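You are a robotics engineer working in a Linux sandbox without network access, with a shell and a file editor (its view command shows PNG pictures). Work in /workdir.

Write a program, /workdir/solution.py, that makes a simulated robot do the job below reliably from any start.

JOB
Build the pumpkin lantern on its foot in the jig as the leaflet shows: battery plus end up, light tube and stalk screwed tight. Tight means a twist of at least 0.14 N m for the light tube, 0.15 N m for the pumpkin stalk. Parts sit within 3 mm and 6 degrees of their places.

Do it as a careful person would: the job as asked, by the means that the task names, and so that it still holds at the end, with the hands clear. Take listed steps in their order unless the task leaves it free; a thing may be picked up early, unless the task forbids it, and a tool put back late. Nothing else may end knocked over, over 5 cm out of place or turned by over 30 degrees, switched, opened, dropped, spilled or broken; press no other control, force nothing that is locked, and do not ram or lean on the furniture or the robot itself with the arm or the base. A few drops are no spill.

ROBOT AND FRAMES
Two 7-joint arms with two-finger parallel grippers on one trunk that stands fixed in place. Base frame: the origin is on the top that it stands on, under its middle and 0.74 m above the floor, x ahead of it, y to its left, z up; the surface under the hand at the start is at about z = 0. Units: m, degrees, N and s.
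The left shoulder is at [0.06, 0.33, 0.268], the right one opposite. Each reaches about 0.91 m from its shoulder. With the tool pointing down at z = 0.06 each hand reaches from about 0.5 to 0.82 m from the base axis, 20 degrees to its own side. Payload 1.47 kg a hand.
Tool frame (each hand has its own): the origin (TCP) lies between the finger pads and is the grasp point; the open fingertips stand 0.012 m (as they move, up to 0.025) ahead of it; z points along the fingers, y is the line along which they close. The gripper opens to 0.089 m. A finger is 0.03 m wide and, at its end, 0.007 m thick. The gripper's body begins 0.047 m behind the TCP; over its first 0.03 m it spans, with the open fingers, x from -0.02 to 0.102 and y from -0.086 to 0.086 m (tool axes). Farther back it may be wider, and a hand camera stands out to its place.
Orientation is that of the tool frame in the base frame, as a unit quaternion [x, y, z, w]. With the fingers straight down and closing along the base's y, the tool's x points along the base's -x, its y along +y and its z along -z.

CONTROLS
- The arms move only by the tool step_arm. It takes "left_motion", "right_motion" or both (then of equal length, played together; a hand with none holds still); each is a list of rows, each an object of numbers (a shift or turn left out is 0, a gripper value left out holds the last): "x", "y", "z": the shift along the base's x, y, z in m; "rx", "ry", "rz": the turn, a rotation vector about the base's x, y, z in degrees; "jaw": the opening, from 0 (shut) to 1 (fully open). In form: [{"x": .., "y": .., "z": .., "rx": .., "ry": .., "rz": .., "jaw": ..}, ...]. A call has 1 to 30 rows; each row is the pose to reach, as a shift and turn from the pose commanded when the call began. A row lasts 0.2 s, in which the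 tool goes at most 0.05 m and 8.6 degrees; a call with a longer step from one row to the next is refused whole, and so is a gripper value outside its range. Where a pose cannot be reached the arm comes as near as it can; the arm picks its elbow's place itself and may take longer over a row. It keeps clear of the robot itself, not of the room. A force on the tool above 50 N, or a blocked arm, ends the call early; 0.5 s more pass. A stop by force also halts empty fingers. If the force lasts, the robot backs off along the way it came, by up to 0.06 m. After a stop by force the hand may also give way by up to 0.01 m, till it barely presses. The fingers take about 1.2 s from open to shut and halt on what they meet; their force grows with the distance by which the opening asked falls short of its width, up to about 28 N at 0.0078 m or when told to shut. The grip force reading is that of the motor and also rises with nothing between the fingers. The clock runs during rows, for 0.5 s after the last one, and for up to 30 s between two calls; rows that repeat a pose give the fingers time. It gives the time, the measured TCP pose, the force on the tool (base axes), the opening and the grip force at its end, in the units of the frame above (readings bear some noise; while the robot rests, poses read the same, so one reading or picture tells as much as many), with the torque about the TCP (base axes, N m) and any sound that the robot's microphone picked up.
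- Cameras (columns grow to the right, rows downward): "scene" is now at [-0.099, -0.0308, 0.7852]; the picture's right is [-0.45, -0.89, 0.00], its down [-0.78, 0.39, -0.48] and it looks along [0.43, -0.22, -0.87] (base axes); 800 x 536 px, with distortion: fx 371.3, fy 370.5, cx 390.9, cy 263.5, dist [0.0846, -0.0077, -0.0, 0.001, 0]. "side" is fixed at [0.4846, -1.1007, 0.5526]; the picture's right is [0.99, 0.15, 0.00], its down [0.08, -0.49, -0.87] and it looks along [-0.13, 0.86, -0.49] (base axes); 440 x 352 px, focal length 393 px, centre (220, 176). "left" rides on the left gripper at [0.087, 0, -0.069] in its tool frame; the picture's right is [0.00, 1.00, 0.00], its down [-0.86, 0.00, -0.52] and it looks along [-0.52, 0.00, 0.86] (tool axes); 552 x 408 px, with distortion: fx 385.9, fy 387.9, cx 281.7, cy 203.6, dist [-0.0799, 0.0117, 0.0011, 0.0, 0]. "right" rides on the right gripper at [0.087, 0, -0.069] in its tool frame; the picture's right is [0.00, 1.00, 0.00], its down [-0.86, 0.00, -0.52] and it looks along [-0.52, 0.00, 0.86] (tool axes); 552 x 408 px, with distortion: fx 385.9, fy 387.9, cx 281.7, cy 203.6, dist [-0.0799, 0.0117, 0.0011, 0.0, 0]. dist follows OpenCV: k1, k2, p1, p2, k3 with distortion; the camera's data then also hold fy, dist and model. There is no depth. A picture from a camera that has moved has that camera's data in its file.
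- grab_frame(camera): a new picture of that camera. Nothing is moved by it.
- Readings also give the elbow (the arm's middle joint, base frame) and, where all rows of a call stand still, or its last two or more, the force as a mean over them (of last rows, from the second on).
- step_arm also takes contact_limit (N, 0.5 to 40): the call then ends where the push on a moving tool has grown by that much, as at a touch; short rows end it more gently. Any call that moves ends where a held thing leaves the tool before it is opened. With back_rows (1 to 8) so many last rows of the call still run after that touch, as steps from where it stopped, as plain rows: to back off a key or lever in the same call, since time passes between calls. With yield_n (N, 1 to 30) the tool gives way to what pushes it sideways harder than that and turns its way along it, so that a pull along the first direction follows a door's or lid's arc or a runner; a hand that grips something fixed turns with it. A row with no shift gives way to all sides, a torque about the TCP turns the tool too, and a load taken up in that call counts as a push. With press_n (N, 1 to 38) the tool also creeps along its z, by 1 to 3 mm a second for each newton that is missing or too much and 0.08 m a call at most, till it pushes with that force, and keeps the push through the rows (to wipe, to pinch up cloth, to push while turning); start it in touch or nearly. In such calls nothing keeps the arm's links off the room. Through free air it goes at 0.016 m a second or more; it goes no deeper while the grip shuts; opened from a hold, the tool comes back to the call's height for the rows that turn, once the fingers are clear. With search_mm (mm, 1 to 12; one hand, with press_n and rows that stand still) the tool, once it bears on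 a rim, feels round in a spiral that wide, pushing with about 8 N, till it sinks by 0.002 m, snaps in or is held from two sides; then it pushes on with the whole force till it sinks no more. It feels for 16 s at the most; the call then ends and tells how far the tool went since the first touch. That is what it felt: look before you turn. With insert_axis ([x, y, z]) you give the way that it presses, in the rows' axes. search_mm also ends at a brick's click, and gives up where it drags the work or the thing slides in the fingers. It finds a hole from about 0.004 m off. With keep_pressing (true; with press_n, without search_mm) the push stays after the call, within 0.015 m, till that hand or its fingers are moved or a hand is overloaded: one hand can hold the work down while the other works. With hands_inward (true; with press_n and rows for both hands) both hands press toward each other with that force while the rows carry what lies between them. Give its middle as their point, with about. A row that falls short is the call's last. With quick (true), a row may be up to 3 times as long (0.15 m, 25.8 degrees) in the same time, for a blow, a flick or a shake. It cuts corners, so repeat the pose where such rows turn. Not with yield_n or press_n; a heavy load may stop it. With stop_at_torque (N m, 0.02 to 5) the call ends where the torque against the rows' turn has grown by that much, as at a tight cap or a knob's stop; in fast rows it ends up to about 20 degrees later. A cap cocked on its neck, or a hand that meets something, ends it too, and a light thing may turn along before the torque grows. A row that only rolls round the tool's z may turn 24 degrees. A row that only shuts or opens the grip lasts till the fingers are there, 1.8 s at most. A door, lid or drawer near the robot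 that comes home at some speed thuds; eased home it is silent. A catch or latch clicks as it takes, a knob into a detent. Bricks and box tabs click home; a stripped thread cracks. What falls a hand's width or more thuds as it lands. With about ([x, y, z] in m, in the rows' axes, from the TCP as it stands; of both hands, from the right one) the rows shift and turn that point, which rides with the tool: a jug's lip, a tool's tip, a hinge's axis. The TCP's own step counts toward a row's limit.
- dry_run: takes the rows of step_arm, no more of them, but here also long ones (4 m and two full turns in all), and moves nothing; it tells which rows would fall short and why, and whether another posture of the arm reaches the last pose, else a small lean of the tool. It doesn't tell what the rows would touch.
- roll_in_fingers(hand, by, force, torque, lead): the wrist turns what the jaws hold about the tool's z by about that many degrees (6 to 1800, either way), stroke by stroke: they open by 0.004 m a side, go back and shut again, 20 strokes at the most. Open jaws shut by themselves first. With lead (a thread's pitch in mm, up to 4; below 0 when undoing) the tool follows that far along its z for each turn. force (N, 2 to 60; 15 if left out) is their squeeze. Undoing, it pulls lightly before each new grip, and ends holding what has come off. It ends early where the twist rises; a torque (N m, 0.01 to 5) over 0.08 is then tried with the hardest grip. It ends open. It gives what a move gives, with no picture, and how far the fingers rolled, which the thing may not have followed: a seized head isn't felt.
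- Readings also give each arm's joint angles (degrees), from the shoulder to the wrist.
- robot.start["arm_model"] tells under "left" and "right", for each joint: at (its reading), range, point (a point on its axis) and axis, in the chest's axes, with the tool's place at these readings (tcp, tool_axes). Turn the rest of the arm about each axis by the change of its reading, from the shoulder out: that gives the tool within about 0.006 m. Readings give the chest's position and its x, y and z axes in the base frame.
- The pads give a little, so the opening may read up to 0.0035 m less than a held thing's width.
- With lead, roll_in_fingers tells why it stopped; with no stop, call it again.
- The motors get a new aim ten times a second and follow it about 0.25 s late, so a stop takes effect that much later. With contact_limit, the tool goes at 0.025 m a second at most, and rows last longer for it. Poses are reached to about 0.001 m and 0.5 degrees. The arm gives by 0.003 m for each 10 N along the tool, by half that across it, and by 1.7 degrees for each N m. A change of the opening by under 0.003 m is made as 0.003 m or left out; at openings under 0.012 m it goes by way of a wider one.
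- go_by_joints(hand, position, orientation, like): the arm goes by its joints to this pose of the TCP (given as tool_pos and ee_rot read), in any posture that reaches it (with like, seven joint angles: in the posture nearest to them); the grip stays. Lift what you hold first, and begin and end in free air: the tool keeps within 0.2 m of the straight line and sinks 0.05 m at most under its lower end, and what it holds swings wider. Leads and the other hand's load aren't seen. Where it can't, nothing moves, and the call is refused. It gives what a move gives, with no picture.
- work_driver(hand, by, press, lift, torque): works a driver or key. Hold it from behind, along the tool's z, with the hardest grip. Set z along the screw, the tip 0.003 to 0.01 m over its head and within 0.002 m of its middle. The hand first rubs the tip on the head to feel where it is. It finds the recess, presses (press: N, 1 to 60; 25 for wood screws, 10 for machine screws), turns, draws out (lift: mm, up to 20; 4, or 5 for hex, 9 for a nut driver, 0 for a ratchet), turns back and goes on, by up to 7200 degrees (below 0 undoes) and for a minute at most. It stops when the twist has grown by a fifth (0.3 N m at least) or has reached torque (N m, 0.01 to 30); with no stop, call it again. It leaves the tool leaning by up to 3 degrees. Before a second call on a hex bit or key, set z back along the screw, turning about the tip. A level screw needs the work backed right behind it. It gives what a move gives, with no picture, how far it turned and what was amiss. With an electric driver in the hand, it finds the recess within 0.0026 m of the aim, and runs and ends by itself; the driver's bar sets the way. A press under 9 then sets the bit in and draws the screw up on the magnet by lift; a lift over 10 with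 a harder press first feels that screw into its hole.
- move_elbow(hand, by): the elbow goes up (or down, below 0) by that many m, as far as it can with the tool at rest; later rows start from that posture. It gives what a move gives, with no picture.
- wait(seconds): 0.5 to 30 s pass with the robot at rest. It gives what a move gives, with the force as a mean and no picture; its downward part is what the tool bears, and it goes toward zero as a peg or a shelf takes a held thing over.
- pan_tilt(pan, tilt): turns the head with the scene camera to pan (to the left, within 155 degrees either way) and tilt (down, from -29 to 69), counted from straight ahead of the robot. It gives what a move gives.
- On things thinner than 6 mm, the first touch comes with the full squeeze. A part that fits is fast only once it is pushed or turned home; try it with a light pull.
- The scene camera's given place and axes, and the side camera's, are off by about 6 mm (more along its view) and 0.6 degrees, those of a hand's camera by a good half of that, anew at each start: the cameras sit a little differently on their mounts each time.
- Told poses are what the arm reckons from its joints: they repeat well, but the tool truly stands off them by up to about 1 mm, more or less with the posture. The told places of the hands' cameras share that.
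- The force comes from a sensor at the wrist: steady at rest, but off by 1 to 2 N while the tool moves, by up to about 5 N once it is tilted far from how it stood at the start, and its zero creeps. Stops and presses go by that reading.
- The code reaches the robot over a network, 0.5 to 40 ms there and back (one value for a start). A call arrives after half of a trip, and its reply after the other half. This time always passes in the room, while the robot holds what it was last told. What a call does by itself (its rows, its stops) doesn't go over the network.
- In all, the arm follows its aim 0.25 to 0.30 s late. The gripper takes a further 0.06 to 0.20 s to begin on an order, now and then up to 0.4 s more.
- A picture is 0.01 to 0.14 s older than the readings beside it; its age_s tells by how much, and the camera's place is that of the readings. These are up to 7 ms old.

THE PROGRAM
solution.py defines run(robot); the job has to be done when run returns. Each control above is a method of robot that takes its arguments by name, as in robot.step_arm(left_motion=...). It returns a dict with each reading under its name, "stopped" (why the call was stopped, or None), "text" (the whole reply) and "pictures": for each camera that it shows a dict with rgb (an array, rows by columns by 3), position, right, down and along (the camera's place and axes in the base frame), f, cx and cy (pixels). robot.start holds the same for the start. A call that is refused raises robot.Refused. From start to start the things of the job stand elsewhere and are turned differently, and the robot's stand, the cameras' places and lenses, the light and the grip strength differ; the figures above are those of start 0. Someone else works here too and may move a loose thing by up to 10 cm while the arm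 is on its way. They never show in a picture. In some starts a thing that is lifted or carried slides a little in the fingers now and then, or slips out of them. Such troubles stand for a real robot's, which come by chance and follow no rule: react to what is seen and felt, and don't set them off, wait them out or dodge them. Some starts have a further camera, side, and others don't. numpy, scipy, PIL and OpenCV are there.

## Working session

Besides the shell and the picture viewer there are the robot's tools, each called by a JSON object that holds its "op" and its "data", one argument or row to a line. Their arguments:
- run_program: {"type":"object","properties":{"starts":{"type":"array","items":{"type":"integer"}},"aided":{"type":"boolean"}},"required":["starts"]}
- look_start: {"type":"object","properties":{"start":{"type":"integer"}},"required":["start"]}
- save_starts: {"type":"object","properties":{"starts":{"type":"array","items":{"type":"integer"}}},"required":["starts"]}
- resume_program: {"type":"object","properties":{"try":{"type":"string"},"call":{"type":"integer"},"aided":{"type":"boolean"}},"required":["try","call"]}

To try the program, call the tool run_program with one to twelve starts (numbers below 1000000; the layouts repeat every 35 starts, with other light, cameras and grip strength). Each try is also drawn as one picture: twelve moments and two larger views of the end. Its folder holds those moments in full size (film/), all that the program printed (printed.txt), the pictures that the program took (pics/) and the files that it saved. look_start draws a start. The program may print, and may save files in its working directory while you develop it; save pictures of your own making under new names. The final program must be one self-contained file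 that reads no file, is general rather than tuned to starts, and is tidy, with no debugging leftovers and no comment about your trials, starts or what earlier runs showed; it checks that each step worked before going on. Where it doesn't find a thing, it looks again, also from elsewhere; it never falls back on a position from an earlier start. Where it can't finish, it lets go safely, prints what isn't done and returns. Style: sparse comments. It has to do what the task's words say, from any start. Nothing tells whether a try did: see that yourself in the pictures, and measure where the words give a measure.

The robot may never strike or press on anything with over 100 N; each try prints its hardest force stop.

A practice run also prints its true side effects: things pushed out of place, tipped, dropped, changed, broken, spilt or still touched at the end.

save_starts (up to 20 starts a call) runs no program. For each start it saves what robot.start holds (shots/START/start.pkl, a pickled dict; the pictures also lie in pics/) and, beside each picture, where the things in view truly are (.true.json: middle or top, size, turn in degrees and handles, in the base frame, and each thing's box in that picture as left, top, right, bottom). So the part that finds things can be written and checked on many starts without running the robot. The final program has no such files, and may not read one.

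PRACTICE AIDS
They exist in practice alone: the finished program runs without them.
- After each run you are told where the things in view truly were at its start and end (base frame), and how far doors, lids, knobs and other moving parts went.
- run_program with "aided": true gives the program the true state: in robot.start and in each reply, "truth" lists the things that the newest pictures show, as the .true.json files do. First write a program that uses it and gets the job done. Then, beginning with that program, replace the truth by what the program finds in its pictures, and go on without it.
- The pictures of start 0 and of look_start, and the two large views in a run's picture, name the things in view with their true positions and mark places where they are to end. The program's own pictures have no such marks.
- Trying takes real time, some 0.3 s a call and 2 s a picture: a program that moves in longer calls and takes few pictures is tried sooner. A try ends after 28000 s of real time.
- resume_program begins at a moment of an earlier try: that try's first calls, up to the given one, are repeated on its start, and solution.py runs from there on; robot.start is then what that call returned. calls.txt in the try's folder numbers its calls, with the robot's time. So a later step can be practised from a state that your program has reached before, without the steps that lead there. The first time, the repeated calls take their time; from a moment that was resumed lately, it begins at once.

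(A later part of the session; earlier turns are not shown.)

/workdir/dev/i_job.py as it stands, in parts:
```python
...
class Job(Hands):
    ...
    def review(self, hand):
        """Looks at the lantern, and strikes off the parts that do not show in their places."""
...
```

```bash
cd /workdir; cut -c1-230 runs/038_start17/log.txt | grep -v "forces\|tighten\|] grip\|] cal\|] foot\|] yaws\|] roll" | awk 'NR>8' | head -230 | cut -c1-190
```

```text
[130] look_for battery [ 0.18 -0.05  0.01] 1 [(array([ 0.18, -0.04,  0.02]), np.float64(0.76))]
[148] pick battery right q0.73 d2.1 a0.0 tilt0 w0.014 True [ 0.18 -0.04  0.03] [15. 15.] | err [0.51 0.51 0.82] tilt 0/0
[157] held battery right ['r'] q0.77 s0.90 [-0.48 -0.97  0.32] [ 0.05 -1.42  0.  ] | err [ 0.83  1.52 -0.21] tilt 2/1
[163] down right [-0.26 -0.3   0.06] F [-0.2  0.6  1.2] M [ 0.05 -0.04 -0.01] 0.014 True []
[169] review [('battery', 0.75)]
[169] === add light tube 10
[180] pick light tube right q0.79 d0.7 a0.3 tilt0 w0.032 False [ 0.75 -0.31  0.02] [ 8.64 15.  ] | err [0.36 0.97 0.21] tilt 90/90
[191] refused right [ 10.  25.  -5.  81. -44.  10.  66.] [ 14.  -5.  -4. 107. -91. -51.  57.]
[191] refused right [ 10.  25.  -5.  81. -44.  10.  66.] [ 12.  10.  -4.  94. -68. -21.  62.]
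[202] held light tube right ['l', 'r'] q0.83 s1.00 [1.04 0.26 0.18] [-0.28 -0.27  0.41] | err [-0.15 -0.04 -0.11] tilt 20/20
[220] DROP hover light tube [ 0.37 -0.19  0.17] [0. 0. 0.]
[223] TROUBLE add the light tube slipped out of the left hand | call:1074 < jaw:1219 < drop:2402 < hover:2412 < bring:2126 < add:2280
[225] === add light tube 9
[231] look_for light tube [ 0.38 -0.19  0.06] 1 [(array([ 0.37, -0.2 ,  0.06]), np.float64(0.73))]
[246] pick light tube right q0.64 d24.3 a0.2 tilt0 w0.032 True [ 0.38 -0.19  0.08] [15. 15.] | err [ 0.55  1.32 -0.38] tilt 0/0
[262] pick light tube right q0.79 d0.2 a0.2 tilt0 w0.032 True [ 0.38 -0.19  0.08] [15. 15.] | err [ 1.44  0.44 -0.46] tilt 0/0
[283] held light tube right ['r', 'l'] q0.79 s0.78 [-0.16 -1.75 -1.56] [-0.15  0.3   0.28] | err [0.88 1.86 1.  ] tilt 0/0
[286] early right [ 0.07  0.42 19.42] F [-0.2  0.1 -1.6] M [-0.01 -0.05 -0.01] 0.0317 True []
[286] TROUBLE add the light tube met something above its place | bring:2139 < add:2280
[288] === add light tube 8
[297] held light tube right ['r', 'l'] q0.73 s0.78 [ 0.28 -0.26 -0.22] [-0.19 -0.08  0.05] | err [1.16 1.17 1.82] tilt 0/1
[300] early right [-0.07  0.14 19.64] F [-0.2  0.3  0.3] M [-0.07  0.03 -0.01] 0.0317 True []
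[300] TROUBLE add the light tube met something above its place | bring:2139 < add:2280
[302] === add light tube 8
[310] held light tube right ['r', 'l'] q0.77 s0.78 [-0.11  0.33  0.2 ] [-0.07 -0.07  0.18] | err [0.94 1.66 1.31] tilt 0/0
[314] down right [ 0.45  0.31 19.44] F [-0.1  0.3 -1.6] M [-0.03 -0.03  0.  ] 0.0317 True []
[331] felt right [ 0.46 -0.29 19.13] F [-0.8 -1.9  7.8] M [-0.08  0.04 -0.04] 0.0317 False ['the right tool went since the first touch: [-0.001, 0.0004, -0.0001]']
[332] down right [ 0.42 -0.67 19.14] F [-0.5  0.6  1.6] M [-0.07 -0.06 -0.02] 0.0317 True []
[332] recentre (np.float64(0.0025184346831998035), np.float64(0.5123826506372611))
[380] stopped roll_in_fingers the grip shut on nothing
[384] proud -5.036858096165636 False
[384] TROUBLE add the light tube did not screw down | screw:2243 < add:2283
[385] === add light tube 8
[428] look_for light tube [ 0.37 -0.19  0.06] 2 [(array([ 0.38, -0.19,  0.09]), np.float64(0.6))]
[449] pick light tube right q0.78 d0.6 a0.3 tilt15 w0.032 True [ 0.38 -0.18  0.09] [15. 15.] | err [-0.29  0.9  -0.27] tilt 15/15
[468] held light tube right ['r', 'l'] q0.75 s0.77 [-0.14 -1.22  0.2 ] [-0.85  0.36  0.4 ] | err [ 0.2   1.14 -0.2 ] tilt 1/1
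[472] down right [-0.17 -0.7  14.73] F [-0.2  0.2 -0.1] M [ 0.02 -0.06 -0.02] 0.0317 True []
[482] stopped step_arm stopped in row 5 (right hand): it sank and bears again, or is held from two sides; the commanded pose is now the measured one
[482] felt right [ 0.36 -0.73  3.13] F [ 0.4  0.6 -1.6] M [ 0.02 -0.13 -0.03] 0.0313 True ['the right tool went since the first touch: [-0.0019, 0.0015, -0.0116]']
[483] down right [ 0.36 -0.65  2.92] F [ 0.5 -0.8 -0.6] M [-0.07 -0.09  0.02] 0.0313 True []
[533] stopped roll_in_fingers the twist at the wrist rose to the torque asked for
[554] proud 0.163141903834374 True
[577] === add lobe 10
[588] pick lobe left q0.63 d1.3 a0.9 tilt10 w0.012 False [ 0.26 -0.14  0.02] [ 8.48 15.  ] | err [ 0.22 -1.1   1.08] tilt 100/79
[597] DROP lift lobe [ 0.31 -0.13  0.1 ] [0.   0.   0.01]
[602] TROUBLE add the lobe slipped out of the left hand | call:1074 < jaw:1219 < drop:2402 < withdraw:2405 < pick:1786 < fetch:2066 < add:2279
[604] === add lobe 9
[610] look_for lobe [ 0.25 -0.14  0.01] 1 [(array([ 0.25, -0.28,  0.02]), np.float64(0.96)), (array([0.37, 0.2 , 0.02]), np.float64(0.96)), (array([0.1 , 0.11, 0.02]), np.float64(0.93)), (ar
[625] pick lobe left q0.62 d1.8 a1.5 tilt12 w0.012 False [ 0.27 -0.14  0.02] [11.8 15. ] | err [ 0.34 -0.79  1.35] tilt 101/79
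[646] held lobe left ['r', 'l'] q0.84 s0.88 [-0.6   0.22  2.34] [-1.24  0.71 -0.44] | err [0.63 0.19 0.34] tilt 44/136
[656] posture [ 52. -47.  12. 115.  -6.  43. -97.] [  25.  -54.   22.  114.   28.   47. -120.]
[660] DROP carry lobe [ 0.4  -0.2   0.32] [ 0.   -0.02  0.  ]
[663] TROUBLE add the lobe slipped out of the right hand | call:1074 < jaw:1219 < drop:2402 < cut:2424 < travel:1171 < hover:2119 < hover:2427 < bring:2126 < add:2280
[664] === add lobe 8
[670] look_for lobe [ 0.41 -0.25  0.03] 1 [(array([0.37, 0.2 , 0.02]), np.float64(0.96)), (array([ 0.42, -0.28,  0.02]), np.float64(0.95)), (array([0.1 , 0.11, 0.02]), np.float64(0.93)), (ar
[680] pick lobe right q0.85 d1.6 a1.2 tilt10 w0.012 False [ 0.32 -0.1   0.02] [15. 15.] | err [1.   0.58 1.19] tilt 100/79
[700] held lobe right ['l', 'r'] q0.86 s0.94 [-0.68 -0.09  0.37] [ 0.58 -0.52  0.46] | err [ 0.17 -0.81 -0.64] tilt 46/134
[715] held lobe left ['l'] q0.72 s0.71 [-0.79 -0.03 -0.46] [-0.13  0.36 -0.24] | err [-0.09  0.51 -1.02] tilt 1/179
[724] down left [ 0.19 -0.03  0.02] F [-0.1  0.2  0. ] M [-0.02 -0.07  0.01] 0.0119 True []
[726] === add lobe 8
[741] pick lobe right q0.91 d0.6 a0.2 tilt11 w0.012 False [ 0.24 -0.29  0.02] [11.67 15.  ] | err [-0.01  0.08  1.22] tilt 101/79
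[756] held lobe right ['l', 'r'] q0.89 s0.94 [-1.48 -0.09  0.73] [-0.02  0.08  0.79] | err [ 0.87 -1.29 -0.29] tilt 135/45
[770] held lobe left ['l'] q0.85 s0.75 [-1.02 -0.44 -0.24] [-0.17  0.48 -0.07] | err [ 1.06  0.15 -1.06] tilt 179/0
[778] down left [-1.3   1.43 -0.16] F [ 0.1  0.  -0.3] M [-0.12 -0.06  0.03] 0.0119 True []
[781] === add lobe 7
[794] pick lobe left q0.88 d1.2 a0.6 tilt11 w0.012 False [ 0.09 -0.12  0.02] [5.43 5.42] | err [ 0.5  -0.6   1.26] tilt 101/79
[803] refused left [ 88. -14.   8. 131.   5.  42. -51.] [ 58. -43. -24. 151.  20.  52.  14.]
[815] held lobe left ['r', 'l'] q0.77 s0.52 [1.01 0.85 0.7 ] [0.34 1.25 0.23] | err [ 0.91  0.22 -0.74] tilt 71/110
[829] held lobe right ['r'] q0.90 s0.78 [ 2.51 -0.52  0.92] [ 0.43 -1.33 -0.08] | err [-0.16 -0.11 -0.84] tilt 1/179
[837] down right [-0.14  0.2  -0.54] F [-0.5  0.7  0.6] M [ 0.07 -0.08 -0.01] 0.0119 True []
[840] === add lobe 6
[851] pick lobe left q0.86 d0.3 a0.5 tilt1 w0.012 False [0.37 0.2  0.02] [2.75 7.26] | err [-0.19 -0.72  1.4 ] tilt 102/79
[867] held lobe left ['r', 'l'] q0.92 s0.88 [-0.07 -0.47  0.98] [ 0.58 -1.22 -0.32] | err [ 0.65  0.41 -0.74] tilt 115/65
[880] held lobe right ['r'] q0.75 s0.80 [ 0.74 -0.16  0.78] [-0.01  0.26 -0.23] | err [-0.23  0.05 -0.91] tilt 180/0
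[888] down right [ 0.73 -0.79  0.62] F [-0.7  0.3  0.5] M [-0.01 -0.08  0.  ] 0.0119 True []
[891] === add lobe 5
[902] pick lobe left q0.86 d0.4 a0.3 tilt22 w0.012 False [0.1  0.11 0.02] [15. 15.] | err [ 0.32 -0.04  1.13] tilt 100/79
[916] held lobe left ['r', 'l'] q0.90 s0.88 [-0.17 -0.66  1.07] [-0.31 -2.92 -0.16] | err [ 0.97  0.36 -0.45] tilt 67/112
[929] held lobe right ['r'] q0.89 s0.80 [ 0.28 -1.25  1.36] [-0.01  2.18 -0.07] | err [-0.37  0.55 -0.93] tilt 2/178
[938] down right [-1.77 -0.17 -0.48] F [0.8 0.  0. ] M [ 0.05 -0.27 -0.01] 0.0119 True []
[940] === add lobe 4
[950] TROUBLE add no way was found to grip the lobe | pick:1791 < fetch:2066 < add:2279
[950] === add lobe 4
[967] pick stalk right q0.79 d1.5 a0.0 tilt0 w0.023 True [ 0.43 -0.32  0.01] [ 6.41 12.39] | err [1.51 0.26 0.02] tilt 0/0
[978] held stalk right ['r'] q0.52 s0.86 [-3.59 -0.44 -0.04] [ 0.41 -2.91 -2.87] | err [ 1.83  3.35 -6.87] tilt 3/0
[989] held stalk right ['r', 'l'] q0.80 s0.52 [ 0.15 -0.65 -7.15] [ 0.78  3.1  -4.52] | err [ 0.36 -0.85  0.21] tilt 3/0
[990] TROUBLE add the stalk slipped out of the right hand | call:1074 < line:1216 < put_down:1967 < fetch:2072 < add:2279
[992] === add lobe 3
[995] look_for stalk [ 0.36 -0.47  0.01] 1 [(array([ 0.35, -0.57,  0.01]), np.float64(0.88))]
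[1006] TROUBLE add no way was found to grip the lobe | pick:1791 < fetch:2066 < add:2279
[1006] === add lobe 4
[1073] nudge right [ 0.42 -0.28  0.02] [-0.06 -0.05  0.  ] 24.99999999999999
[1083] TROUBLE add no way was found to grip the lobe | pick:1791 < fetch:2066 < add:2279
[1084] === add lobe 4
[1091] TROUBLE add the lobe is not where it was | pick:1753 < fetch:2066 < add:2279
[1091] === add lobe 4
[1105] TROUBLE add no way was found to grip the lobe | pick:1791 < fetch:2066 < add:2279
[1105] === add lobe 4
[1139] nudge right [ 0.41 -0.29  0.02] [-0.06 -0.05  0.  ] 0.0
[1149] TROUBLE add no way was found to grip the lobe | pick:1791 < fetch:2066 < add:2279
[1150] === add lobe 4
[1188] nudge left [ 0.41 -0.3   0.02] [0.05 0.   0.  ] 0.0
[1199] TROUBLE add no way was found to grip the lobe | pick:1791 < fetch:2066 < add:2279
[1200] === add lobe 4
[1214] pick lobe right q0.68 d0.5 a0.7 tilt44 w0.0195 False [ 0.44 -0.29  0.02] [ 1.9  12.68] | err [0.27 1.41 0.77] tilt 91/90
[1233] held lobe right ['l', 'r'] q0.64 s0.70 [ 1.79  1.43 -0.25] [1.68 0.01 0.01] | err [-1.   -2.05 -1.17] tilt 147/33
[1237] held lobe right ['l', 'r'] q0.65 s0.69 [0.65 0.6  0.47] [ 1.7  -0.25  0.83] | err [-0.04 -1.32 -0.28] tilt 147/33
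[1249] held lobe left ['l'] q0.86 s0.75 [-1.58 -0.98  0.01] [-0.83  0.37 -0.4 ] | err [ 0.13  0.56 -0.34] tilt 179/1
[1258] down left [-2.47 -0.69 -0.19] F [ 0.5 -0.8 -0.3] M [-0.09 -0.19  0.04] 0.0119 True []
[1265] review [('lobe', 0.93), ('lobe', 0.67), ('lobe', 0.93), ('lobe', 0.83), ('lobe', 0.72), ('battery', 1.0), ('lobe', 0.89)]
[1265] === add crown 3
[1277] pick crown left q0.78 d0.2 a0.1 tilt0 w0.026 True [0.24 0.03 0.01] [15. 15.] | err [0.68 0.37 0.63] tilt 0/0
[1284] DROP lift crown [0.24 0.03 0.07] [0.   0.   0.01]
[1288] TROUBLE add the crown slipped out of the left hand | call:1074 < jaw:1219 < drop:2402 < withdraw:2405 < pick:1786 < fetch:2066 < add:2279
[1289] === add crown 2
[1291] look_for crown [0.24 0.03 0.01] 1 [(array([0.23, 0.03, 0.01]), np.float64(0.89))]
[1305] pick crown left q0.73 d0.4 a0.0 tilt0 w0.026 True [0.23 0.04 0.01] [15. 15.] | err [ 0.68 -0.32  0.26] tilt 0/0
[1316] held crown left ['l'] q0.72 s0.80 [0.29 0.   0.14] [ 0.01  0.34 -0.01] | err [-0.04  0.07  0.52] tilt 0/0
[1322] down left [0.4  0.6  0.17] F [-0.5  0.8  0.3] M [ 0.02 -0.07  0.03] 0.0241 True []
[1328] review [('lobe', 0.97), ('lobe', 1.0), ('lobe', 0.87), ('lobe', 1.0), ('lobe', 0.92), ('battery', 1.0), ('lobe', 0.91), ('crown', 0.99)]
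[1328] === add leaf 2
[1340] pick leaf right q0.85 d1.9 a0.4 tilt0 w0.022 True [ 0.59 -0.44  0.  ] [ 3.91 15.  ] | err [0.49 1.1  0.24] tilt 0/0
[1347] DROP lift leaf [ 0.6  -0.44  0.06] [0.   0.   0.01]
[1350] TROUBLE add the leaf slipped out of the right hand | call:1074 < jaw:1219 < drop:2402 < withdraw:2405 < pick:1786 < fetch:2066 < add:2279
[1352] === add leaf 1
[1354] look_for leaf [ 0.59 -0.44  0.01] 1 [(array([ 0.61, -0.44,  0.  ]), np.float64(0.97))]
[1366] TROUBLE add the leaf is not where it was | pick:1753 < fetch:2066 < add:2279
[1366] === add leaf 1
[1399] pick leaf right q0.85 d0.6 a0.2 tilt0 w0.022 True [ 0.68 -0.38  0.  ] [ 4.11 15.  ] | err [0.89 0.36 0.41] tilt 0/0
[1410] held leaf right ['r'] q0.88 s0.82 [ 1.38 -0.87  0.21] [-0.11 -0.38  0.33] | err [-0.12  1.12 -0.12] tilt 0/0
[1414] down right [ 0.05 -0.03 -0.36] F [-0.8  0.8  1.2] M [-0.02 -0.12 -0.02] 0.0216 True []
[1421] review [('lobe', 0.92), ('lobe', 0.91), ('lobe', 1.0), ('lobe', 1.0), ('lobe', 0.96), ('battery', 1.0), ('crown', 0.97), ('lobe', 0.97), ('leaf', 0.92)]
[1421] === add stalk 1
[1432] pick stalk right q0.86 d1.3 a1.0 tilt5 w0.023 False [ 0.35 -0.57  0.01] [ 1.86 15.  ] | err [-0.73  0.24 -1.36] tilt 95/95
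[1439] TROUBLE add the right hand closed to 27 mm, not 23 mm | grip:1736 < pick:1783 < fetch:2066 < add:2279
[1441] === add stalk 0
[1444] look_for stalk [ 0.35 -0.57  0.01] 1 [(array([ 0.35, -0.57,  0.01]), np.float64(0.81))]
[1455] pick stalk right q0.85 d1.2 a1.0 tilt5 w0.023 False [ 0.35 -0.57  0.01] [ 1.97 15.  ] | err [ 0.15  0.58 -0.13] tilt 95/95
[1468] held stalk right ['r'] q0.69 s0.89 [-1.18 -0.78 -0.51] [ 0.06  1.5  -0.02] | err [-0.85  0.1   0.78] tilt 25/26
[1488] pick stalk right q0.92 d0.6 a0.0 tilt0 w0.023 True [ 0.38 -0.64  0.01] [13.81 15.  ] | err [-0.47  0.41  0.06] tilt 0/0
[1500] DROP hover stalk [ 0.37 -0.19  0.22] [-0.  0.  0.]
[1503] TROUBLE add the stalk slipped out of the right hand | call:1074 < jaw:1219 < drop:2402 < hover:2412 < bring:2126 < add:2280
[1504] === add stalk 0
[1508] look_for stalk [ 0.36 -0.19  0.16] 1 [(array([ 0.35, -0.72,  0.01]), np.float64(0.78))]
[1513] TROUBLE add the stalk is not where it was | pick:1753 < fetch:2066 < add:2279
[1513] === add stalk 0
[1548] look_for stalk [ 0.37 -0.19  0.16] 2 [(array([ 0.37, -0.19,  0.16]), np.float64(0.75))]
[1562] pick stalk right q0.78 d2.5 a0.0 tilt1 w0.023 True [ 0.37 -0.19  0.16] [15. 15.] | err [-0.77  0.88 -1.82] tilt 1/0
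[1571] held stalk right ['r'] q0.55 s0.87 [ 1.06 -1.42 -1.59] [0.43 0.9  1.2 ] | err [ 1.25  1.46 -0.92] tilt 1/1
[1580] held stalk right ['r', 'l'] q0.26 s0.56 [-0.56 -0.35 -0.59] [0.03 0.94 0.6 ] | err [-0.49  0.49 -1.92] tilt 1/1
[1580] TROUBLE add the stalk is not seen in the right hand | examine:1856 < bring:2127 < add:2280
[1580] === add stalk 0
[1588] held stalk right ['r', 'l'] q0.32 s0.57 [-0.13 -0.92 -0.68] [ 0.13  0.64 -1.11] | err [-0.01  1.03 -1.84] tilt 1/1
[1588] TROUBLE add the stalk is not seen in the right hand | examine:1856 < bring:2127 < add:2280
[1588] === add stalk 0
[1596] held stalk right ['r', 'l'] q0.23 s0.57 [-0.13 -0.24 -1.11] [0.08 0.62 0.82] | err [-0.11  0.43 -1.4 ] tilt 1/1
[1596] TROUBLE add the stalk is not seen in the right hand | examine:1856 < bring:2127 < add:2280
[1596] === add stalk 0
[1606] held stalk right ['r', 'l'] q0.65 s0.44 [ 2.6  -0.91 -2.49] [ 0.33 -2.18 -0.58] | err [ 1.96 -0.09  0.74] tilt 2/0
[1624] pick stalk right q0.90 d0.7 a0.0 tilt0 w0.023 True [ 0.36 -0.46  0.01] [13.72 15.  ] | err [-0.2   0.13  0.05] tilt 0/0
[1633] held stalk right ['r'] q0.78 s0.90 [ 1.1   0.15 -0.5 ] [-0.08 -0.46 -0.24] | err [0.12 0.92 0.04] tilt 0/1
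[1637] down right [0.47 0.11 7.48] F [-0.6  0.5  0.3] M [-0.03 -0.12 -0.01] 0.0241 True []
[1776] stopped roll_in_fingers the twist at the wrist rose to the torque asked for
[1799] proud -0.22947576717780027 True
[1804] review [('lobe', 1.0), ('leaf', 0.02), ('lobe', 0.96), ('lobe', 1.0), ('lobe', 0.93), ('lobe', 0.95), ('battery', 1.0), ('crown', 0.95), ('lobe', 0.91)]
[1808] review [('leaf', 0.02)]
[1813] review [('leaf', 0.03)]
[1813] TROUBLE add not in its place: leaf | review:2264 < add:2291
[1814] === add leaf 0
[1852] look_for leaf [ 0.37 -0.19  0.18] 3 []
[1864] look_for leaf [ 0.46 -0.34  0.01] 3 []
[1876] look_for leaf [ 0.35 -0.13  0.13] 3 []
[1915] look_for leaf [ 0.37 -0.19  0.18] 3 [(array([ 0.4 , -0.17,  0.14]), np.float64(0.5))]
[1924] TROUBLE add the leaf is not where it was | pick:1753 < fetch:2066 < add:2279
[1924] === add leaf 0
[1974] look_for leaf [ 0.37 -0.19  0.18] 3 [(array([ 0.4 , -0.18,  0.15]), np.float64(0.57))]
[1984] TROUBLE add the leaf is not where it was | pick:1753 < fetch:2066 < add:2279
[1984] === add leaf 0
[2037] look_for leaf [ 0.37 -0.19  0.18] 3 [(array([ 0.41, -0.17,  0.16]), np.float64(0.56))]
[2047] TROUBLE add the leaf is not where it was | pick:1753 < fetch:2066 < add:2279
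[2047] === add leaf 0
[2100] look_for leaf [ 0.37 -0.19  0.18] 3 []
[2116] look_for leaf [ 0.48 -0.15  0.01] 3 []
[2161] look_for leaf [ 0.37 -0.19  0.18] 3 []
[2175] look_for leaf [ 0.42 -0.3   0.01] 3 []
[2187] look_for leaf [ 0.48 -0.24  0.01] 3 []
[2199] look_for leaf [ 0.29 -0.26  0.08] 3 []
[2199] TROUBLE add no loose leaf was found | find:1527 < fetch:2065 < add:2279
[2199] === add leaf 0
[2250] look_for leaf [ 0.37 -0.19  0.18] 3 []
[2264] look_for leaf [ 0.49 -0.15  0.01] 3 []
[2303] look_for leaf [ 0.37 -0.19  0.18] 3 []
[2315] look_for leaf [ 0.42 -0.3   0.01] 3 []
[2329] look_for leaf [ 0.48 -0.24  0.01] 3 []
[2340] look_for leaf [ 0.29 -0.25  0.01] 3 []
[2340] TROUBLE add no loose leaf was found | find:1527 < fetch:2065 < add:2279
[2340] === add leaf 0
[2383] look_for leaf [ 0.37 -0.19  0.18] 3 []
[2397] look_for leaf [ 0.47 -0.15  0.08] 3 [(array([ 0.39, -0.17,  0.13]), np.float64(0.57))]
[2414] TROUBLE add the leaf is not where it was | pick:1753 < fetch:2066 < add:2279
[2414] === add leaf 0
[2461] look_for leaf [ 0.37 -0.19  0.18] 3 []
[2474] look_for leaf [ 0.47 -0.15  0.01] 3 []
[2519] look_for leaf [ 0.37 -0.19  0.18] 3 []
[2530] look_for leaf [ 0.42 -0.3   0.01] 3 []
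[2537] look_for leaf [ 0.29 -0.26  0.01] 2 [(array([ 0.4 , -0.17,  0.13]), np.float64(0.52))]
[2558] TROUBLE add the leaf is not where it was | pick:1753 < fetch:2066 < add:2279
[2560] cpu 560.616131169 wall 8828.891597032547 3006.611804008484 MB 314
[2560] TROUBLE run None | 
```

```bash
cd /workdir; for s in 17 21 33 19; do echo == $s; grep "yaws" runs/038_start$s/log.txt | cut -c1-150 | tail -5; done; cut -c1-190 runs/038_start21/log.txt | grep -v "forces\|tighten\|] grip\|] cal\|] foot\|] yaws\|] roll" | awk 'NR>8' | head -150
```

```text
== 17
[1328] yaws [(' leaf', -142.0), (' tube', 103.0), (' foot', -107.0)] -47.0
[1421] yaws [(' leaf', -42.0), (' tube', 103.0), (' foot', -107.0)] -46.9
[1804] yaws [(' leaf', 32.0), (' tube', 102.0), (' foot', -107.0)] -46.9
[1808] yaws [(' leaf', 32.0), (' tube', 102.0), (' foot', -107.0)] -46.9
[1813] yaws [(' leaf', 32.0), (' tube', 102.0), (' foot', -107.0)] -46.9
== 21
[1170] yaws [(' leaf', -141.0), (' tube', -140.0), (' foot', -46.0)] -46.9
[1252] yaws [(' leaf', -42.0), (' tube', -140.0), (' foot', -46.0)] -46.9
[1590] yaws [(' leaf', -77.0), (' tube', -137.0), (' foot', -47.0)] -46.9
[1594] yaws [(' leaf', -77.0), (' tube', -137.0), (' foot', -47.0)] -46.9
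[1598] yaws [(' leaf', -77.0), (' tube', -137.0), (' foot', -47.0)] -46.9
== 33
[861] yaws [(' leaf', 114.0), (' tube', 102.0), (' foot', -135.0)] -135.1
[1594] yaws [(' leaf', 114.0), (' tube', 107.0), (' foot', -137.0)] -137.1
[1658] yaws [(' leaf', 114.0), (' tube', 108.0), (' foot', -137.0)] -137.3
[1772] yaws [(' leaf', -132.0), (' tube', 108.0), (' foot', -137.0)] -137.1
[2218] yaws [(' leaf', -142.0), (' tube', 107.0), (' foot', -137.0)] -137.3
== 19
[124] yaws [(' leaf', 169.0), (' tube', -53.0), (' foot', -45.0)] -45.0
[1531] yaws [(' leaf', 169.0), (' tube', -17.0), (' foot', -166.0)] -47.0
[1598] yaws [(' leaf', 169.0), (' tube', -17.0), (' foot', -166.0)] -47.0
[1662] yaws [(' leaf', -42.0), (' tube', -17.0), (' foot', -166.0)] -47.0
[108] look_for battery [ 0.4  -0.21  0.04] 2 [(array([ 0.4 , -0.2 ,  0.03]), np.float64(0.83))]
[126] pick battery right q0.76 d5.1 a7.7 tilt17 w0.014 False [ 0.4  -0.21  0.03] [-0.09 13.96] | err [-0.93 -0.96 -1.93] tilt 107/110
[135] pick battery right q0.78 d0.6 a2.2 tilt19 w0.014 False [ 0.4  -0.21  0.03] [ 3.91 12.94] | err [-1.28 -0.77 -1.93] tilt 109/110
[147] held battery right ['r'] q0.90 s0.89 [-0.65  0.11  0.83] [ 0.03  1.72 -0.13] | err [ 0.07 -0.17 -2.78] tilt 88/91
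[166] pick battery right q0.73 d0.1 a0.2 tilt0 w0.014 False [ 0.37 -0.55  0.01] [ 2.19 15.  ] | err [0.09 0.11 0.01] tilt 90/90
[185] held battery right ['l', 'r'] q0.92 s0.97 [-0.75 -0.01 -0.09] [-0.05  0.46 -0.21] | err [-0.72 -0.16 -0.86] tilt 20/21
[200] held battery left ['l'] q0.96 s0.95 [-0.05 -0.18 -0.64] [ 0.   -0.18 -0.  ] | err [ 0.38 -0.4  -0.79] tilt 0/1
[206] down left [-0.26  0.43 -0.05] F [-0.1  0.2  0.8] M [ 0.01 -0.03  0.  ] 0.0136 True []
[211] review [('battery', 0.78)]
[211] === add light tube 10
[227] pick light tube right q0.78 d0.5 a0.4 tilt0 w0.032 False [ 0.46 -0.46  0.02] [ 9.04 15.  ] | err [ 0.17 -1.03  0.66] tilt 90/90
[244] held light tube right ['l', 'r'] q0.80 s0.99 [ 0.4  -0.47  0.65] [-0.44  0.17 -0.14] | err [-0.64 -0.43 -0.81] tilt 20/20
[255] DROP hover light tube [ 0.37 -0.19  0.17] [-0. -0.  0.]
[258] TROUBLE add the light tube slipped out of the left hand | call:1074 < jaw:1219 < drop:2402 < hover:2412 < bring:2126 < add:2280
[260] === add light tube 9
[266] look_for light tube [ 0.37 -0.2   0.06] 1 [(array([ 0.14, -0.51,  0.02]), np.float64(0.57))]
[272] TROUBLE add the light tube is not where it was | pick:1753 < fetch:2066 < add:2279
[272] === add light tube 9
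[333] look_for light tube [ 0.37 -0.19  0.06] 2 [(array([ 0.37, -0.19,  0.08]), np.float64(0.82))]
[347] pick light tube right q0.73 d1.6 a0.1 tilt0 w0.032 True [ 0.37 -0.19  0.08] [15. 15.] | err [-0.28 -0.86 -1.9 ] tilt 0/0
[371] held light tube right ['r', 'l'] q0.79 s0.82 [-0.02  1.3  -0.44] [0.45 0.17 0.09] | err [-1.14 -0.89 -1.97] tilt 1/0
[375] down right [-0.18  0.36 16.72] F [ 0.4  0.3 -1.9] M [-0.04  0.06 -0.02] 0.0321 True []
[393] felt right [-0.21  1.25  4.33] F [-6.5  1.6  5.9] M [0.14 0.27 0.01] 0.0321 False ['the right tool went since the first touch: [-0.0003, -0.0005, -0.0003]']
[394] down right [-0.5   0.38  4.42] F [-2.   0.1  0.4] M [ 0.07  0.17 -0.03] 0.0321 True []
[484] stopped roll_in_fingers the twist at the wrist rose to the torque asked for
[511] proud 0.010859652072592318 True
[534] === add lobe 9
[547] pick lobe right q0.85 d0.8 a0.8 tilt8 w0.012 False [ 0.47 -0.24  0.02] [11.31 15.  ] | err [ 0.44 -1.69  1.42] tilt 102/79
[564] held lobe right ['l', 'r'] q0.75 s0.66 [ 2.11 -0.16  1.89] [-0.37 -0.38  0.56] | err [-0.39 -0.55 -1.41] tilt 55/126
[577] held lobe left ['l'] q0.78 s0.75 [ 0.63  0.63 -0.2 ] [-0.11  1.41 -0.07] | err [-1.06  0.41 -1.02] tilt 1/178
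[586] down left [-0.55 -0.45 -0.32] F [-0.9 -0.5  0.2] M [-0.14 -0.11 -0.01] 0.012 True []
[588] === add lobe 8
[597] pick lobe left q0.88 d1.9 a1.7 tilt11 w0.012 False [ 0.38 -0.02  0.02] [12.36 15.  ] | err [-0.77 -0.41  1.3 ] tilt 101/79
[613] held lobe left ['r', 'l'] q0.81 s0.90 [-0.29  0.    3.25] [ 0.16  0.28 -0.87] | err [-0.37 -0.88 -1.76] tilt 70/110
[625] held lobe right ['r'] q0.51 s0.76 [0.46 0.8  1.71] [ 0.16 -0.62  0.09] | err [ 0.79 -1.95 -1.54] tilt 1/180
[637] held lobe right ['r', 'l'] q0.59 s0.82 [ 0.51  0.3  -0.04] [-0.16 -0.24 -0.17] | err [ 0.75 -0.5   0.15] tilt 0/180
[645] down right [-0.48  0.56  0.17] F [0.8 0.7 0.7] M [-0.01  0.06 -0.01] 0.012 True []
[648] === add lobe 7
[657] pick lobe right q0.83 d0.5 a0.4 tilt0 w0.012 False [ 0.39 -0.39  0.02] [15. 15.] | err [ 1.18 -0.64  1.47] tilt 102/101
[670] held lobe right ['l', 'r'] q0.26 s1.00 [13.12 -0.02  2.74] [ -2.52 -72.17   1.84] | err [  1.99  -4.2  -22.83] tilt 69/95
[670] TROUBLE add the lobe is not seen in the right hand | hand_over:1915 < fetch:2070 < add:2279
[670] === add lobe 6
[676] held lobe right ['l', 'r'] q0.19 s1.00 [11.76 -0.11  4.95] [ -0.74 -73.21   2.65] | err [  0.76  -5.11 -26.36] tilt 67/95
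[676] TROUBLE add the lobe is not seen in the right hand | hand_over:1915 < fetch:2070 < add:2279
[676] === add lobe 6
[683] held lobe right ['l', 'r'] q0.24 s1.00 [13.24  0.57  2.99] [ -1.07 -73.18   1.88] | err [ -0.1   -4.92 -22.92] tilt 68/96
[683] TROUBLE add the lobe is not seen in the right hand | hand_over:1915 < fetch:2070 < add:2279
[683] === add lobe 6
[691] held lobe right ['l', 'r'] q0.50 s0.97 [-13.02  -0.66  12.17] [ -1.28 -29.08   1.68] | err [-0.52 -5.48 -6.63] tilt 137/121
[691] TROUBLE add the lobe has slid in the right hand | hand_over:1919 < fetch:2070 < add:2279
[693] === add lobe 6
[700] held lobe right ['l', 'r'] q0.37 s0.97 [-0.2   0.43  0.02] [ 0.15  0.36 -0.54] | err [ 0.24 -6.68 -5.85] tilt 127/111
[700] TROUBLE add the lobe is not seen in the right hand | hand_over:1915 < fetch:2070 < add:2279
[700] === add lobe 6
[707] held lobe right ['l', 'r'] q0.37 s0.96 [ 5.45  0.21 -2.28] [ 0.04 -4.17 -0.16] | err [ 0.87 -4.03 -4.68] tilt 122/111
[707] TROUBLE add the lobe is not seen in the right hand | hand_over:1915 < fetch:2070 < add:2279
[707] === add lobe 6
[735] held lobe right ['l', 'r'] q0.88 s0.95 [19.93 -0.11 -7.24] [  0.21 -15.26  -0.32] | err [-0.69 -0.83 -1.41] tilt 136/136
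[735] TROUBLE add the lobe has slid in the right hand | hand_over:1919 < fetch:2070 < add:2279
[735] === add lobe 6
[743] held lobe right ['l', 'r'] q0.87 s0.95 [ 1.21  0.76 -0.58] [ 0.24 -0.93  0.2 ] | err [ 0.45 -0.56 -1.07] tilt 143/143
[758] held lobe left ['l'] q0.88 s0.76 [-1.59  0.66  5.19] [0.27 0.17 0.14] | err [ 0.09  0.08 -0.41] tilt 180/180
[766] down left [0.88 2.27 0.06] F [-0.4 -0.5  0.5] M [-0.17 -0.19  0.02] 0.012 True []
[769] === add lobe 6
[782] pick lobe right q0.78 d0.5 a0.3 tilt10 w0.012 False [ 0.24 -0.36  0.02] [12.3 15. ] | err [ 0.37 -1.58  1.13] tilt 100/79
[800] held lobe right ['l', 'r'] q0.80 s0.61 [1.37 0.05 1.86] [-0.08 -0.15  1.19] | err [-0.54 -0.48 -2.21] tilt 160/19
[812] DROP carry lobe [0.37 0.03 0.28] [ 0.   -0.01  0.  ]
[815] TROUBLE add the lobe slipped out of the left hand | call:1074 < jaw:1219 < drop:2402 < cut:2424 < travel:1171 < hover:2119 < hover:2427 < bring:2126 < add:2280
[816] === add lobe 5
[824] look_for lobe [ 0.37 -0.    0.01] 1 [(array([ 0.67, -0.23,  0.02]), np.float64(0.95)), (array([ 0.39, -0.01,  0.02]), np.float64(0.92)), (array([ 0.6 , -0.45,  0.02]), np.float64(0.84)
[835] pick lobe right q0.85 d1.1 a0.9 tilt0 w0.012 False [ 0.39 -0.01  0.02] [15. 15.] | err [ 1.03 -0.64  1.43] tilt 102/79
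[841] DROP lift lobe [ 0.41 -0.07  0.07] [0.   0.   0.01]
[844] TROUBLE add the lobe slipped out of the right hand | call:1074 < jaw:1219 < drop:2402 < withdraw:2405 < pick:1786 < fetch:2066 < add:2279
[845] === add lobe 5
[850] look_for lobe [ 0.39 -0.01  0.01] 1 [(array([ 0.67, -0.23,  0.02]), np.float64(0.95)), (array([ 0.39, -0.01,  0.02]), np.float64(0.89)), (array([ 0.6 , -0.45,  0.02]), np.float64(0.84)
[864] pick lobe left q0.73 d1.4 a0.8 tilt1 w0.012 False [ 0.39 -0.01  0.02] [12.62 15.  ] | err [-0.95 -0.84  1.36] tilt 101/101
[880] held lobe left ['r', 'l'] q0.88 s0.90 [-0.34  0.13  2.82] [-0.44 -0.76 -0.23] | err [ 0.07 -0.33 -2.31] tilt 115/115
[893] held lobe right ['r'] q0.77 s0.73 [0.48 0.35 1.04] [-0.06 -0.23 -0.03] | err [ 1.34 -1.15 -2.17] tilt 180/180
[901] down right [ -0.6   -0.53 -11.72] F [ 0.5 -0.3  0.5] M [0.04 0.16 0.  ] 0.012 True []
[902] down right [  0.2   -0.98 -11.61] F [0.8 0.2 0.4] M [0.05 0.18 0.  ] 0.012 True []
[904] down right [  0.35   1.56 -11.48] F [0.4 0.  0.4] M [ 0.01  0.15 -0.01] 0.012 True []
[907] down right [  0.01  -1.7  -11.35] F [ 0.9  0.3 -0.1] M [ 0.    0.08 -0.01] 0.012 True []
[909] down right [ -1.14   1.4  -11.38] F [ 0.9  0.2 -0.6] M [ 0.02  0.1  -0.01] 0.012 True []
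[911] down right [  2.47  -0.56 -11.18] F [0.6 0.1 0.1] M [ 0.03  0.11 -0.01] 0.012 True []
[913] down right [ -2.64  -0.16 -11.37] F [ 0.4 -0.1  0.5] M [ 0.02  0.14 -0.01] 0.012 True []
[916] down right [  1.43   1.47 -11.35] F [ 0.9 -0.1  0.2] M [ 0.01  0.18 -0.01] 0.012 True []
[918] down right [  0.46  -1.74 -11.35] F [ 0.8 -0.3  0.2] M [ 0.08  0.08 -0.01] 0.012 True []
[918] TROUBLE add the lobe does not go into its place | insert:2162 < insert:2409 < add:2281
[920] === add lobe 5
[929] held lobe right ['r', 'l'] q0.47 s0.83 [-0.2   0.11 -0.16] [1.12 1.76 0.24] | err [ 0.83 -1.14 -2.33] tilt 178/178
[938] down right [ 0.71 -0.74  1.78] F [ 1.6 -0.4 -0.1] M [ 0.03  0.02 -0.01] 0.012 True []
[940] === add lobe 5
[949] pick lobe right q0.83 d0.8 a0.5 tilt10 w0.012 False [ 0.67 -0.23  0.02] [15. 15.] | err [ 0.2  -0.24  1.13] tilt 100/79
[974] held lobe right ['l', 'r'] q0.94 s0.87 [-0.51  0.34 -0.07] [-0.52 -4.22 -0.89] | err [-0.04 -0.8  -1.13] tilt 24/155
[992] held lobe left ['l'] q0.91 s0.73 [-0.49  0.74 -0.34] [-0.17  0.04 -0.34] | err [-0.71  0.24 -1.52] tilt 0/180
[1000] down left [-1.33  1.16 -0.31] F [-0.4 -0.4  0.6] M [-0.12 -0.31  0.02] 0.012 True []
[1003] === add lobe 4
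[1015] pick lobe right q0.82 d0.7 a0.5 tilt10 w0.012 False [ 0.6  -0.45  0.02] [15. 15.] | err [ 0.18 -1.11  1.1 ] tilt 100/79
[1032] held lobe right ['l', 'r'] q0.84 s0.86 [-1.07  0.08  0.12] [-0.17 -1.36 -1.12] | err [-0.43 -0.14 -1.19] tilt 21/159
[1047] held lobe left ['l'] q0.89 s0.73 [-0.48  0.85  0.4 ] [-0.19 -0.29  0.11] | err [-0.93 -0.77 -1.73] tilt 0/179
[1055] down left [ 0.18  1.48 -1.06] F [-2.2  1.9  7.7] M [-0.03 -0.13  0.05] 0.012 False []
[1061] review [('lobe', 0.92), ('lobe', 0.82), ('battery', 1.0), ('lobe', 0.95), ('lobe', 0.92), ('lobe', 0.86), ('lobe', 0.79)]
[1061] === add crown 3
[1076] pick crown right q0.99 d0.0 a0.0 tilt0 w0.026 True [0.07 0.1  0.01] [15. 15.] | err [-82.07   9.15   0.2 ] tilt 0/0
[1084] TROUBLE add the right hand closed to 0 mm, not 26 mm | grip:1736 < pick:1783 < fetch:2066 < add:2279
[1086] === add crown 2
[1091] look_for crown [0.07 0.1  0.01] 1 [(array([0.15, 0.09, 0.01]), np.float64(0.96))]
[1103] pick crown right q0.83 d0.5 a0.0 tilt0 w0.026 True [0.16 0.09 0.01] [15. 15.] | err [ 0.33 -0.89  0.23] tilt 0/0
[1112] DROP hover crown [ 0.38 -0.19  0.22] [-0.  0.  0.]
[1116] TROUBLE add the crown slipped out of the right hand | call:1074 < jaw:1219 < drop:2402 < hover:2412 < bring:2126 < add:2280
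[1117] === add crown 2
[1125] look_for crown [ 0.37 -0.18  0.16] 2 [(array([ 0.37, -0.19,  0.15]), np.float64(0.74))]
[1147] pick crown right q0.69 d3.3 a3.3 tilt32 w0.026 True [ 0.38 -0.19  0.15] [14.74 15.  ] | err [ 1.37 -1.28  0.38] tilt 32/34
[1158] held crown right ['r'] q0.69 s0.77 [-0.86  1.    1.24] [ 0.72 -0.17 -1.87] | err [ 0.66 -1.03 -0.83] tilt 1/1
[1164] down right [-0.07  0.6  -1.27] F [0.4 0.  0.3] M [ 0.    0.08 -0.01] 0.0248 True []
[1170] review [('lobe', 0.9), ('lobe', 0.92), ('battery', 1.0), ('lobe', 0.94), ('lobe', 1.0), ('lobe', 0.93), ('lobe', 1.0), ('crown', 0.98)]
[1170] === add leaf 1
[1191] pick leaf right q0.83 d0.4 a0.5 tilt0 w0.022 True [ 0.37 -0.32  0.  ] [ 3.7 15. ] | err [ 0.14 -0.79  0.  ] tilt 0/0
[1197] DROP lift leaf [ 0.38 -0.31  0.07] [0.   0.   0.01]
[1200] TROUBLE add the leaf slipped out of the right hand | call:1074 < jaw:1219 < drop:2402 < withdraw:2405 < pick:1786 < fetch:2066 < add:2279
[1201] === add leaf 1
[1205] look_for leaf [ 0.37 -0.32  0.01] 1 [(array([ 0.38, -0.32,  0.  ]), np.float64(0.96))]
[1221] pick leaf right q0.87 d0.6 a0.2 tilt0 w0.022 True [ 0.38 -0.32  0.  ] [ 4.07 14.49] | err [ 0.31 -0.18  0.37] tilt 0/0
[1234] held leaf right ['r'] q0.63 s0.95 [-0.7   0.9   1.59] [-0.02 -1.84  1.56] | err [-0.93 -0.68 -1.7 ] tilt 2/0
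[1240] held leaf right ['r', 'l'] q0.58 s0.69 [-0.25  1.01  1.07] [-0.62  0.35  0.73] | err [-0.22 -0.92 -0.47] tilt 1/0
[1245] down right [-0.17  0.29 -1.15] F [ 0.5 -0.1 -0.2] M [ 0.02  0.12 -0.02] 0.0204 True []
[1252] review [('lobe', 1.0), ('lobe', 0.95), ('battery', 1.0), ('crown', 0.98), ('lobe', 0.96), ('lobe', 1.0), ('lobe', 0.92), ('lobe', 0.9), ('leaf', 0.93)]
[1252] === add stalk 1
[1263] pick stalk right q0.84 d1.8 a0.0 tilt0 w0.023 True [ 0.77 -0.33  0.01] [13.77 15.  ] | err [-0.61 -1.39  0.  ] tilt 0/0
[1274] held stalk right ['r'] q0.69 s0.90 [-0.45  1.12  0.88] [ 0.03 -1.45  0.61] | err [ 0.86 -1.22 -1.36] tilt 2/0
[1277] DROP rim stalk [ 0.38 -0.19  0.2 ] [-0. -0.  0.]
[1281] TROUBLE add the stalk slipped out of the right hand | call:1074 < jaw:1219 < drop:2402 < insert:2408 < add:2281
[1283] === add stalk 0
[1302] look_for stalk [ 0.37 -0.19  0.16] 3 [(array([ 0.36, -0.2 ,  0.13]), np.float64(0.75))]
[1317] TROUBLE add the stalk is not where it was | pick:1753 < fetch:2066 < add:2279
[1317] === add stalk 0
[1363] posture [106. -39.  39.  88. 140. -90. -40.] [148. -54.  25. 114. -53. 105. 151.]
[1366] posture [134. -33. -26.  69. 102. -48. -52.] [ 42. -33.   3. 101.  59.  13.  40.]
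[1368] posture [ 159.  -28.  -43.   44.  131.  -49. -100.] [ 76. -31. -13.  97.  49.  18.  25.]
[1381] look_for stalk [ 0.37 -0.19  0.16] 2 [(array([ 0.38, -0.19,  0.16]), np.float64(0.62))]
[1394] pick stalk right q0.64 d2.4 a0.1 tilt2 w0.023 True [ 0.37 -0.19  0.16] [15. 15.] | err [-0.55 -0.24 -0.84] tilt 2/0
[1403] held stalk right ['r'] q0.74 s0.93 [-0.74  1.13  2.14] [-0.13  0.5   1.27] | err [-1.59 -0.47 -2.87] tilt 0/2
[1407] down right [-0.99  0.42  8.99] F [0.2 0.1 0. ] M [ 0.    0.05 -0.02] 0.0239 True []
[1407] recentre (np.float64(0.002675011612802838), np.float64(0.7339968644253602))
[1566] stopped roll_in_fingers the twist at the wrist rose to the torque asked for
[1584] proud -0.40277643877148495 True
[1590] review [('leaf', 0.45), ('lobe', 1.0), ('lobe', 0.96), ('battery', 1.0), ('crown', 0.83), ('lobe', 0.95), ('lobe', 1.0), ('lobe', 0.92), ('lobe', 0.84)]
[1594] review [('leaf', 0.38)]
[1598] review [('leaf', 0.18)]
[1598] TROUBLE add not in its place: leaf | review:2264 < add:2291
```

```bash
cd /workdir; for r in runs/0{2,3}*; do [ -f $r/log.txt ] || continue; n=$(grep -c "review.*leaf" $r/log.txt); if [ $n -ge 2 ]; then echo -n "$r  "; grep -B1 "review.*leaf" $r/log.txt | grep yaws | sed 's/.*yaws//' | tr -d "(),'[]" | tr '\n' '|' | cut -c1-200; echo; fi; done 2>/dev/null | grep -v "^$"
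```

```text
runs/021_start0  
runs/021_start1  
runs/021_start10  
runs/021_start2  
runs/021_start24  
runs/021_start5  
runs/021_start6  
runs/032_start11    leaf -89.0  tube 122.0  foot -88.0 -88.4|  leaf -92.0  tube 124.0  foot -90.0 -88.4|
runs/032_start16    leaf -135.0  tube 111.0  foot -135.0 -134.8|  leaf -134.0  tube 115.0  foot -135.0 -134.8|
runs/032_start20    leaf -133.0  tube 46.0  foot -134.0 -133.9|  leaf -136.0  tube 48.0  foot -134.0 -133.8|
runs/032_start3    leaf -47.0  tube 77.0  foot -44.0 -44.2|  leaf -51.0  tube 77.0  foot -44.0 -44.2|
runs/032_start4    leaf -91.0  tube 121.0  foot -89.0 -89.2|  leaf -93.0  tube 122.0  foot -88.0 -89.2|
runs/032_start8    leaf -130.0  tube 33.0  foot -134.0 -133.9|  leaf -134.0  tube 32.0  foot -134.0 -133.9|
runs/033_start12    leaf -135.0  tube -13.0  foot -136.0 -136.9|  leaf -144.0  tube -13.0  foot -137.0 -136.9|
runs/033_start14    leaf -43.0  tube 163.0  foot -47.0 -46.8|  leaf -48.0  tube 163.0  foot -47.0 -46.8|
runs/033_start26    leaf -89.0  tube -106.0  foot -92.0 -92.0|  leaf -95.0  tube -106.0  foot -92.0 -92.0|
runs/033_start7    leaf -136.0  tube 15.0  foot -134.0 -137.1|  leaf -142.0  tube 12.0  foot -137.0 -137.4|
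runs/033_start9    leaf -88.0  tube -2.0  foot -92.0 -92.2|  leaf -90.0  tube -2.0  foot -92.0 -92.1|
runs/038_start17    leaf -42.0  tube 103.0  foot -107.0 -46.9|  leaf 32.0  tube 102.0  foot -107.0 -46.9|  leaf 32.0  tube 102.0  foot -107.0 -46.9|  leaf 32.0  tube 102.0  foot -107.0 -46.9|
runs/038_start21    leaf -42.0  tube -140.0  foot -46.0 -46.9|  leaf -77.0  tube -137.0  foot -47.0 -46.9|  leaf -77.0  tube -137.0  foot -47.0 -46.9|  leaf -77.0  tube -137.0  foot -47.0 -46.9|
runs/038_start33    leaf -132.0  tube 108.0  foot -137.0 -137.1|  leaf -142.0  tube 107.0  foot -137.0 -137.3|
```

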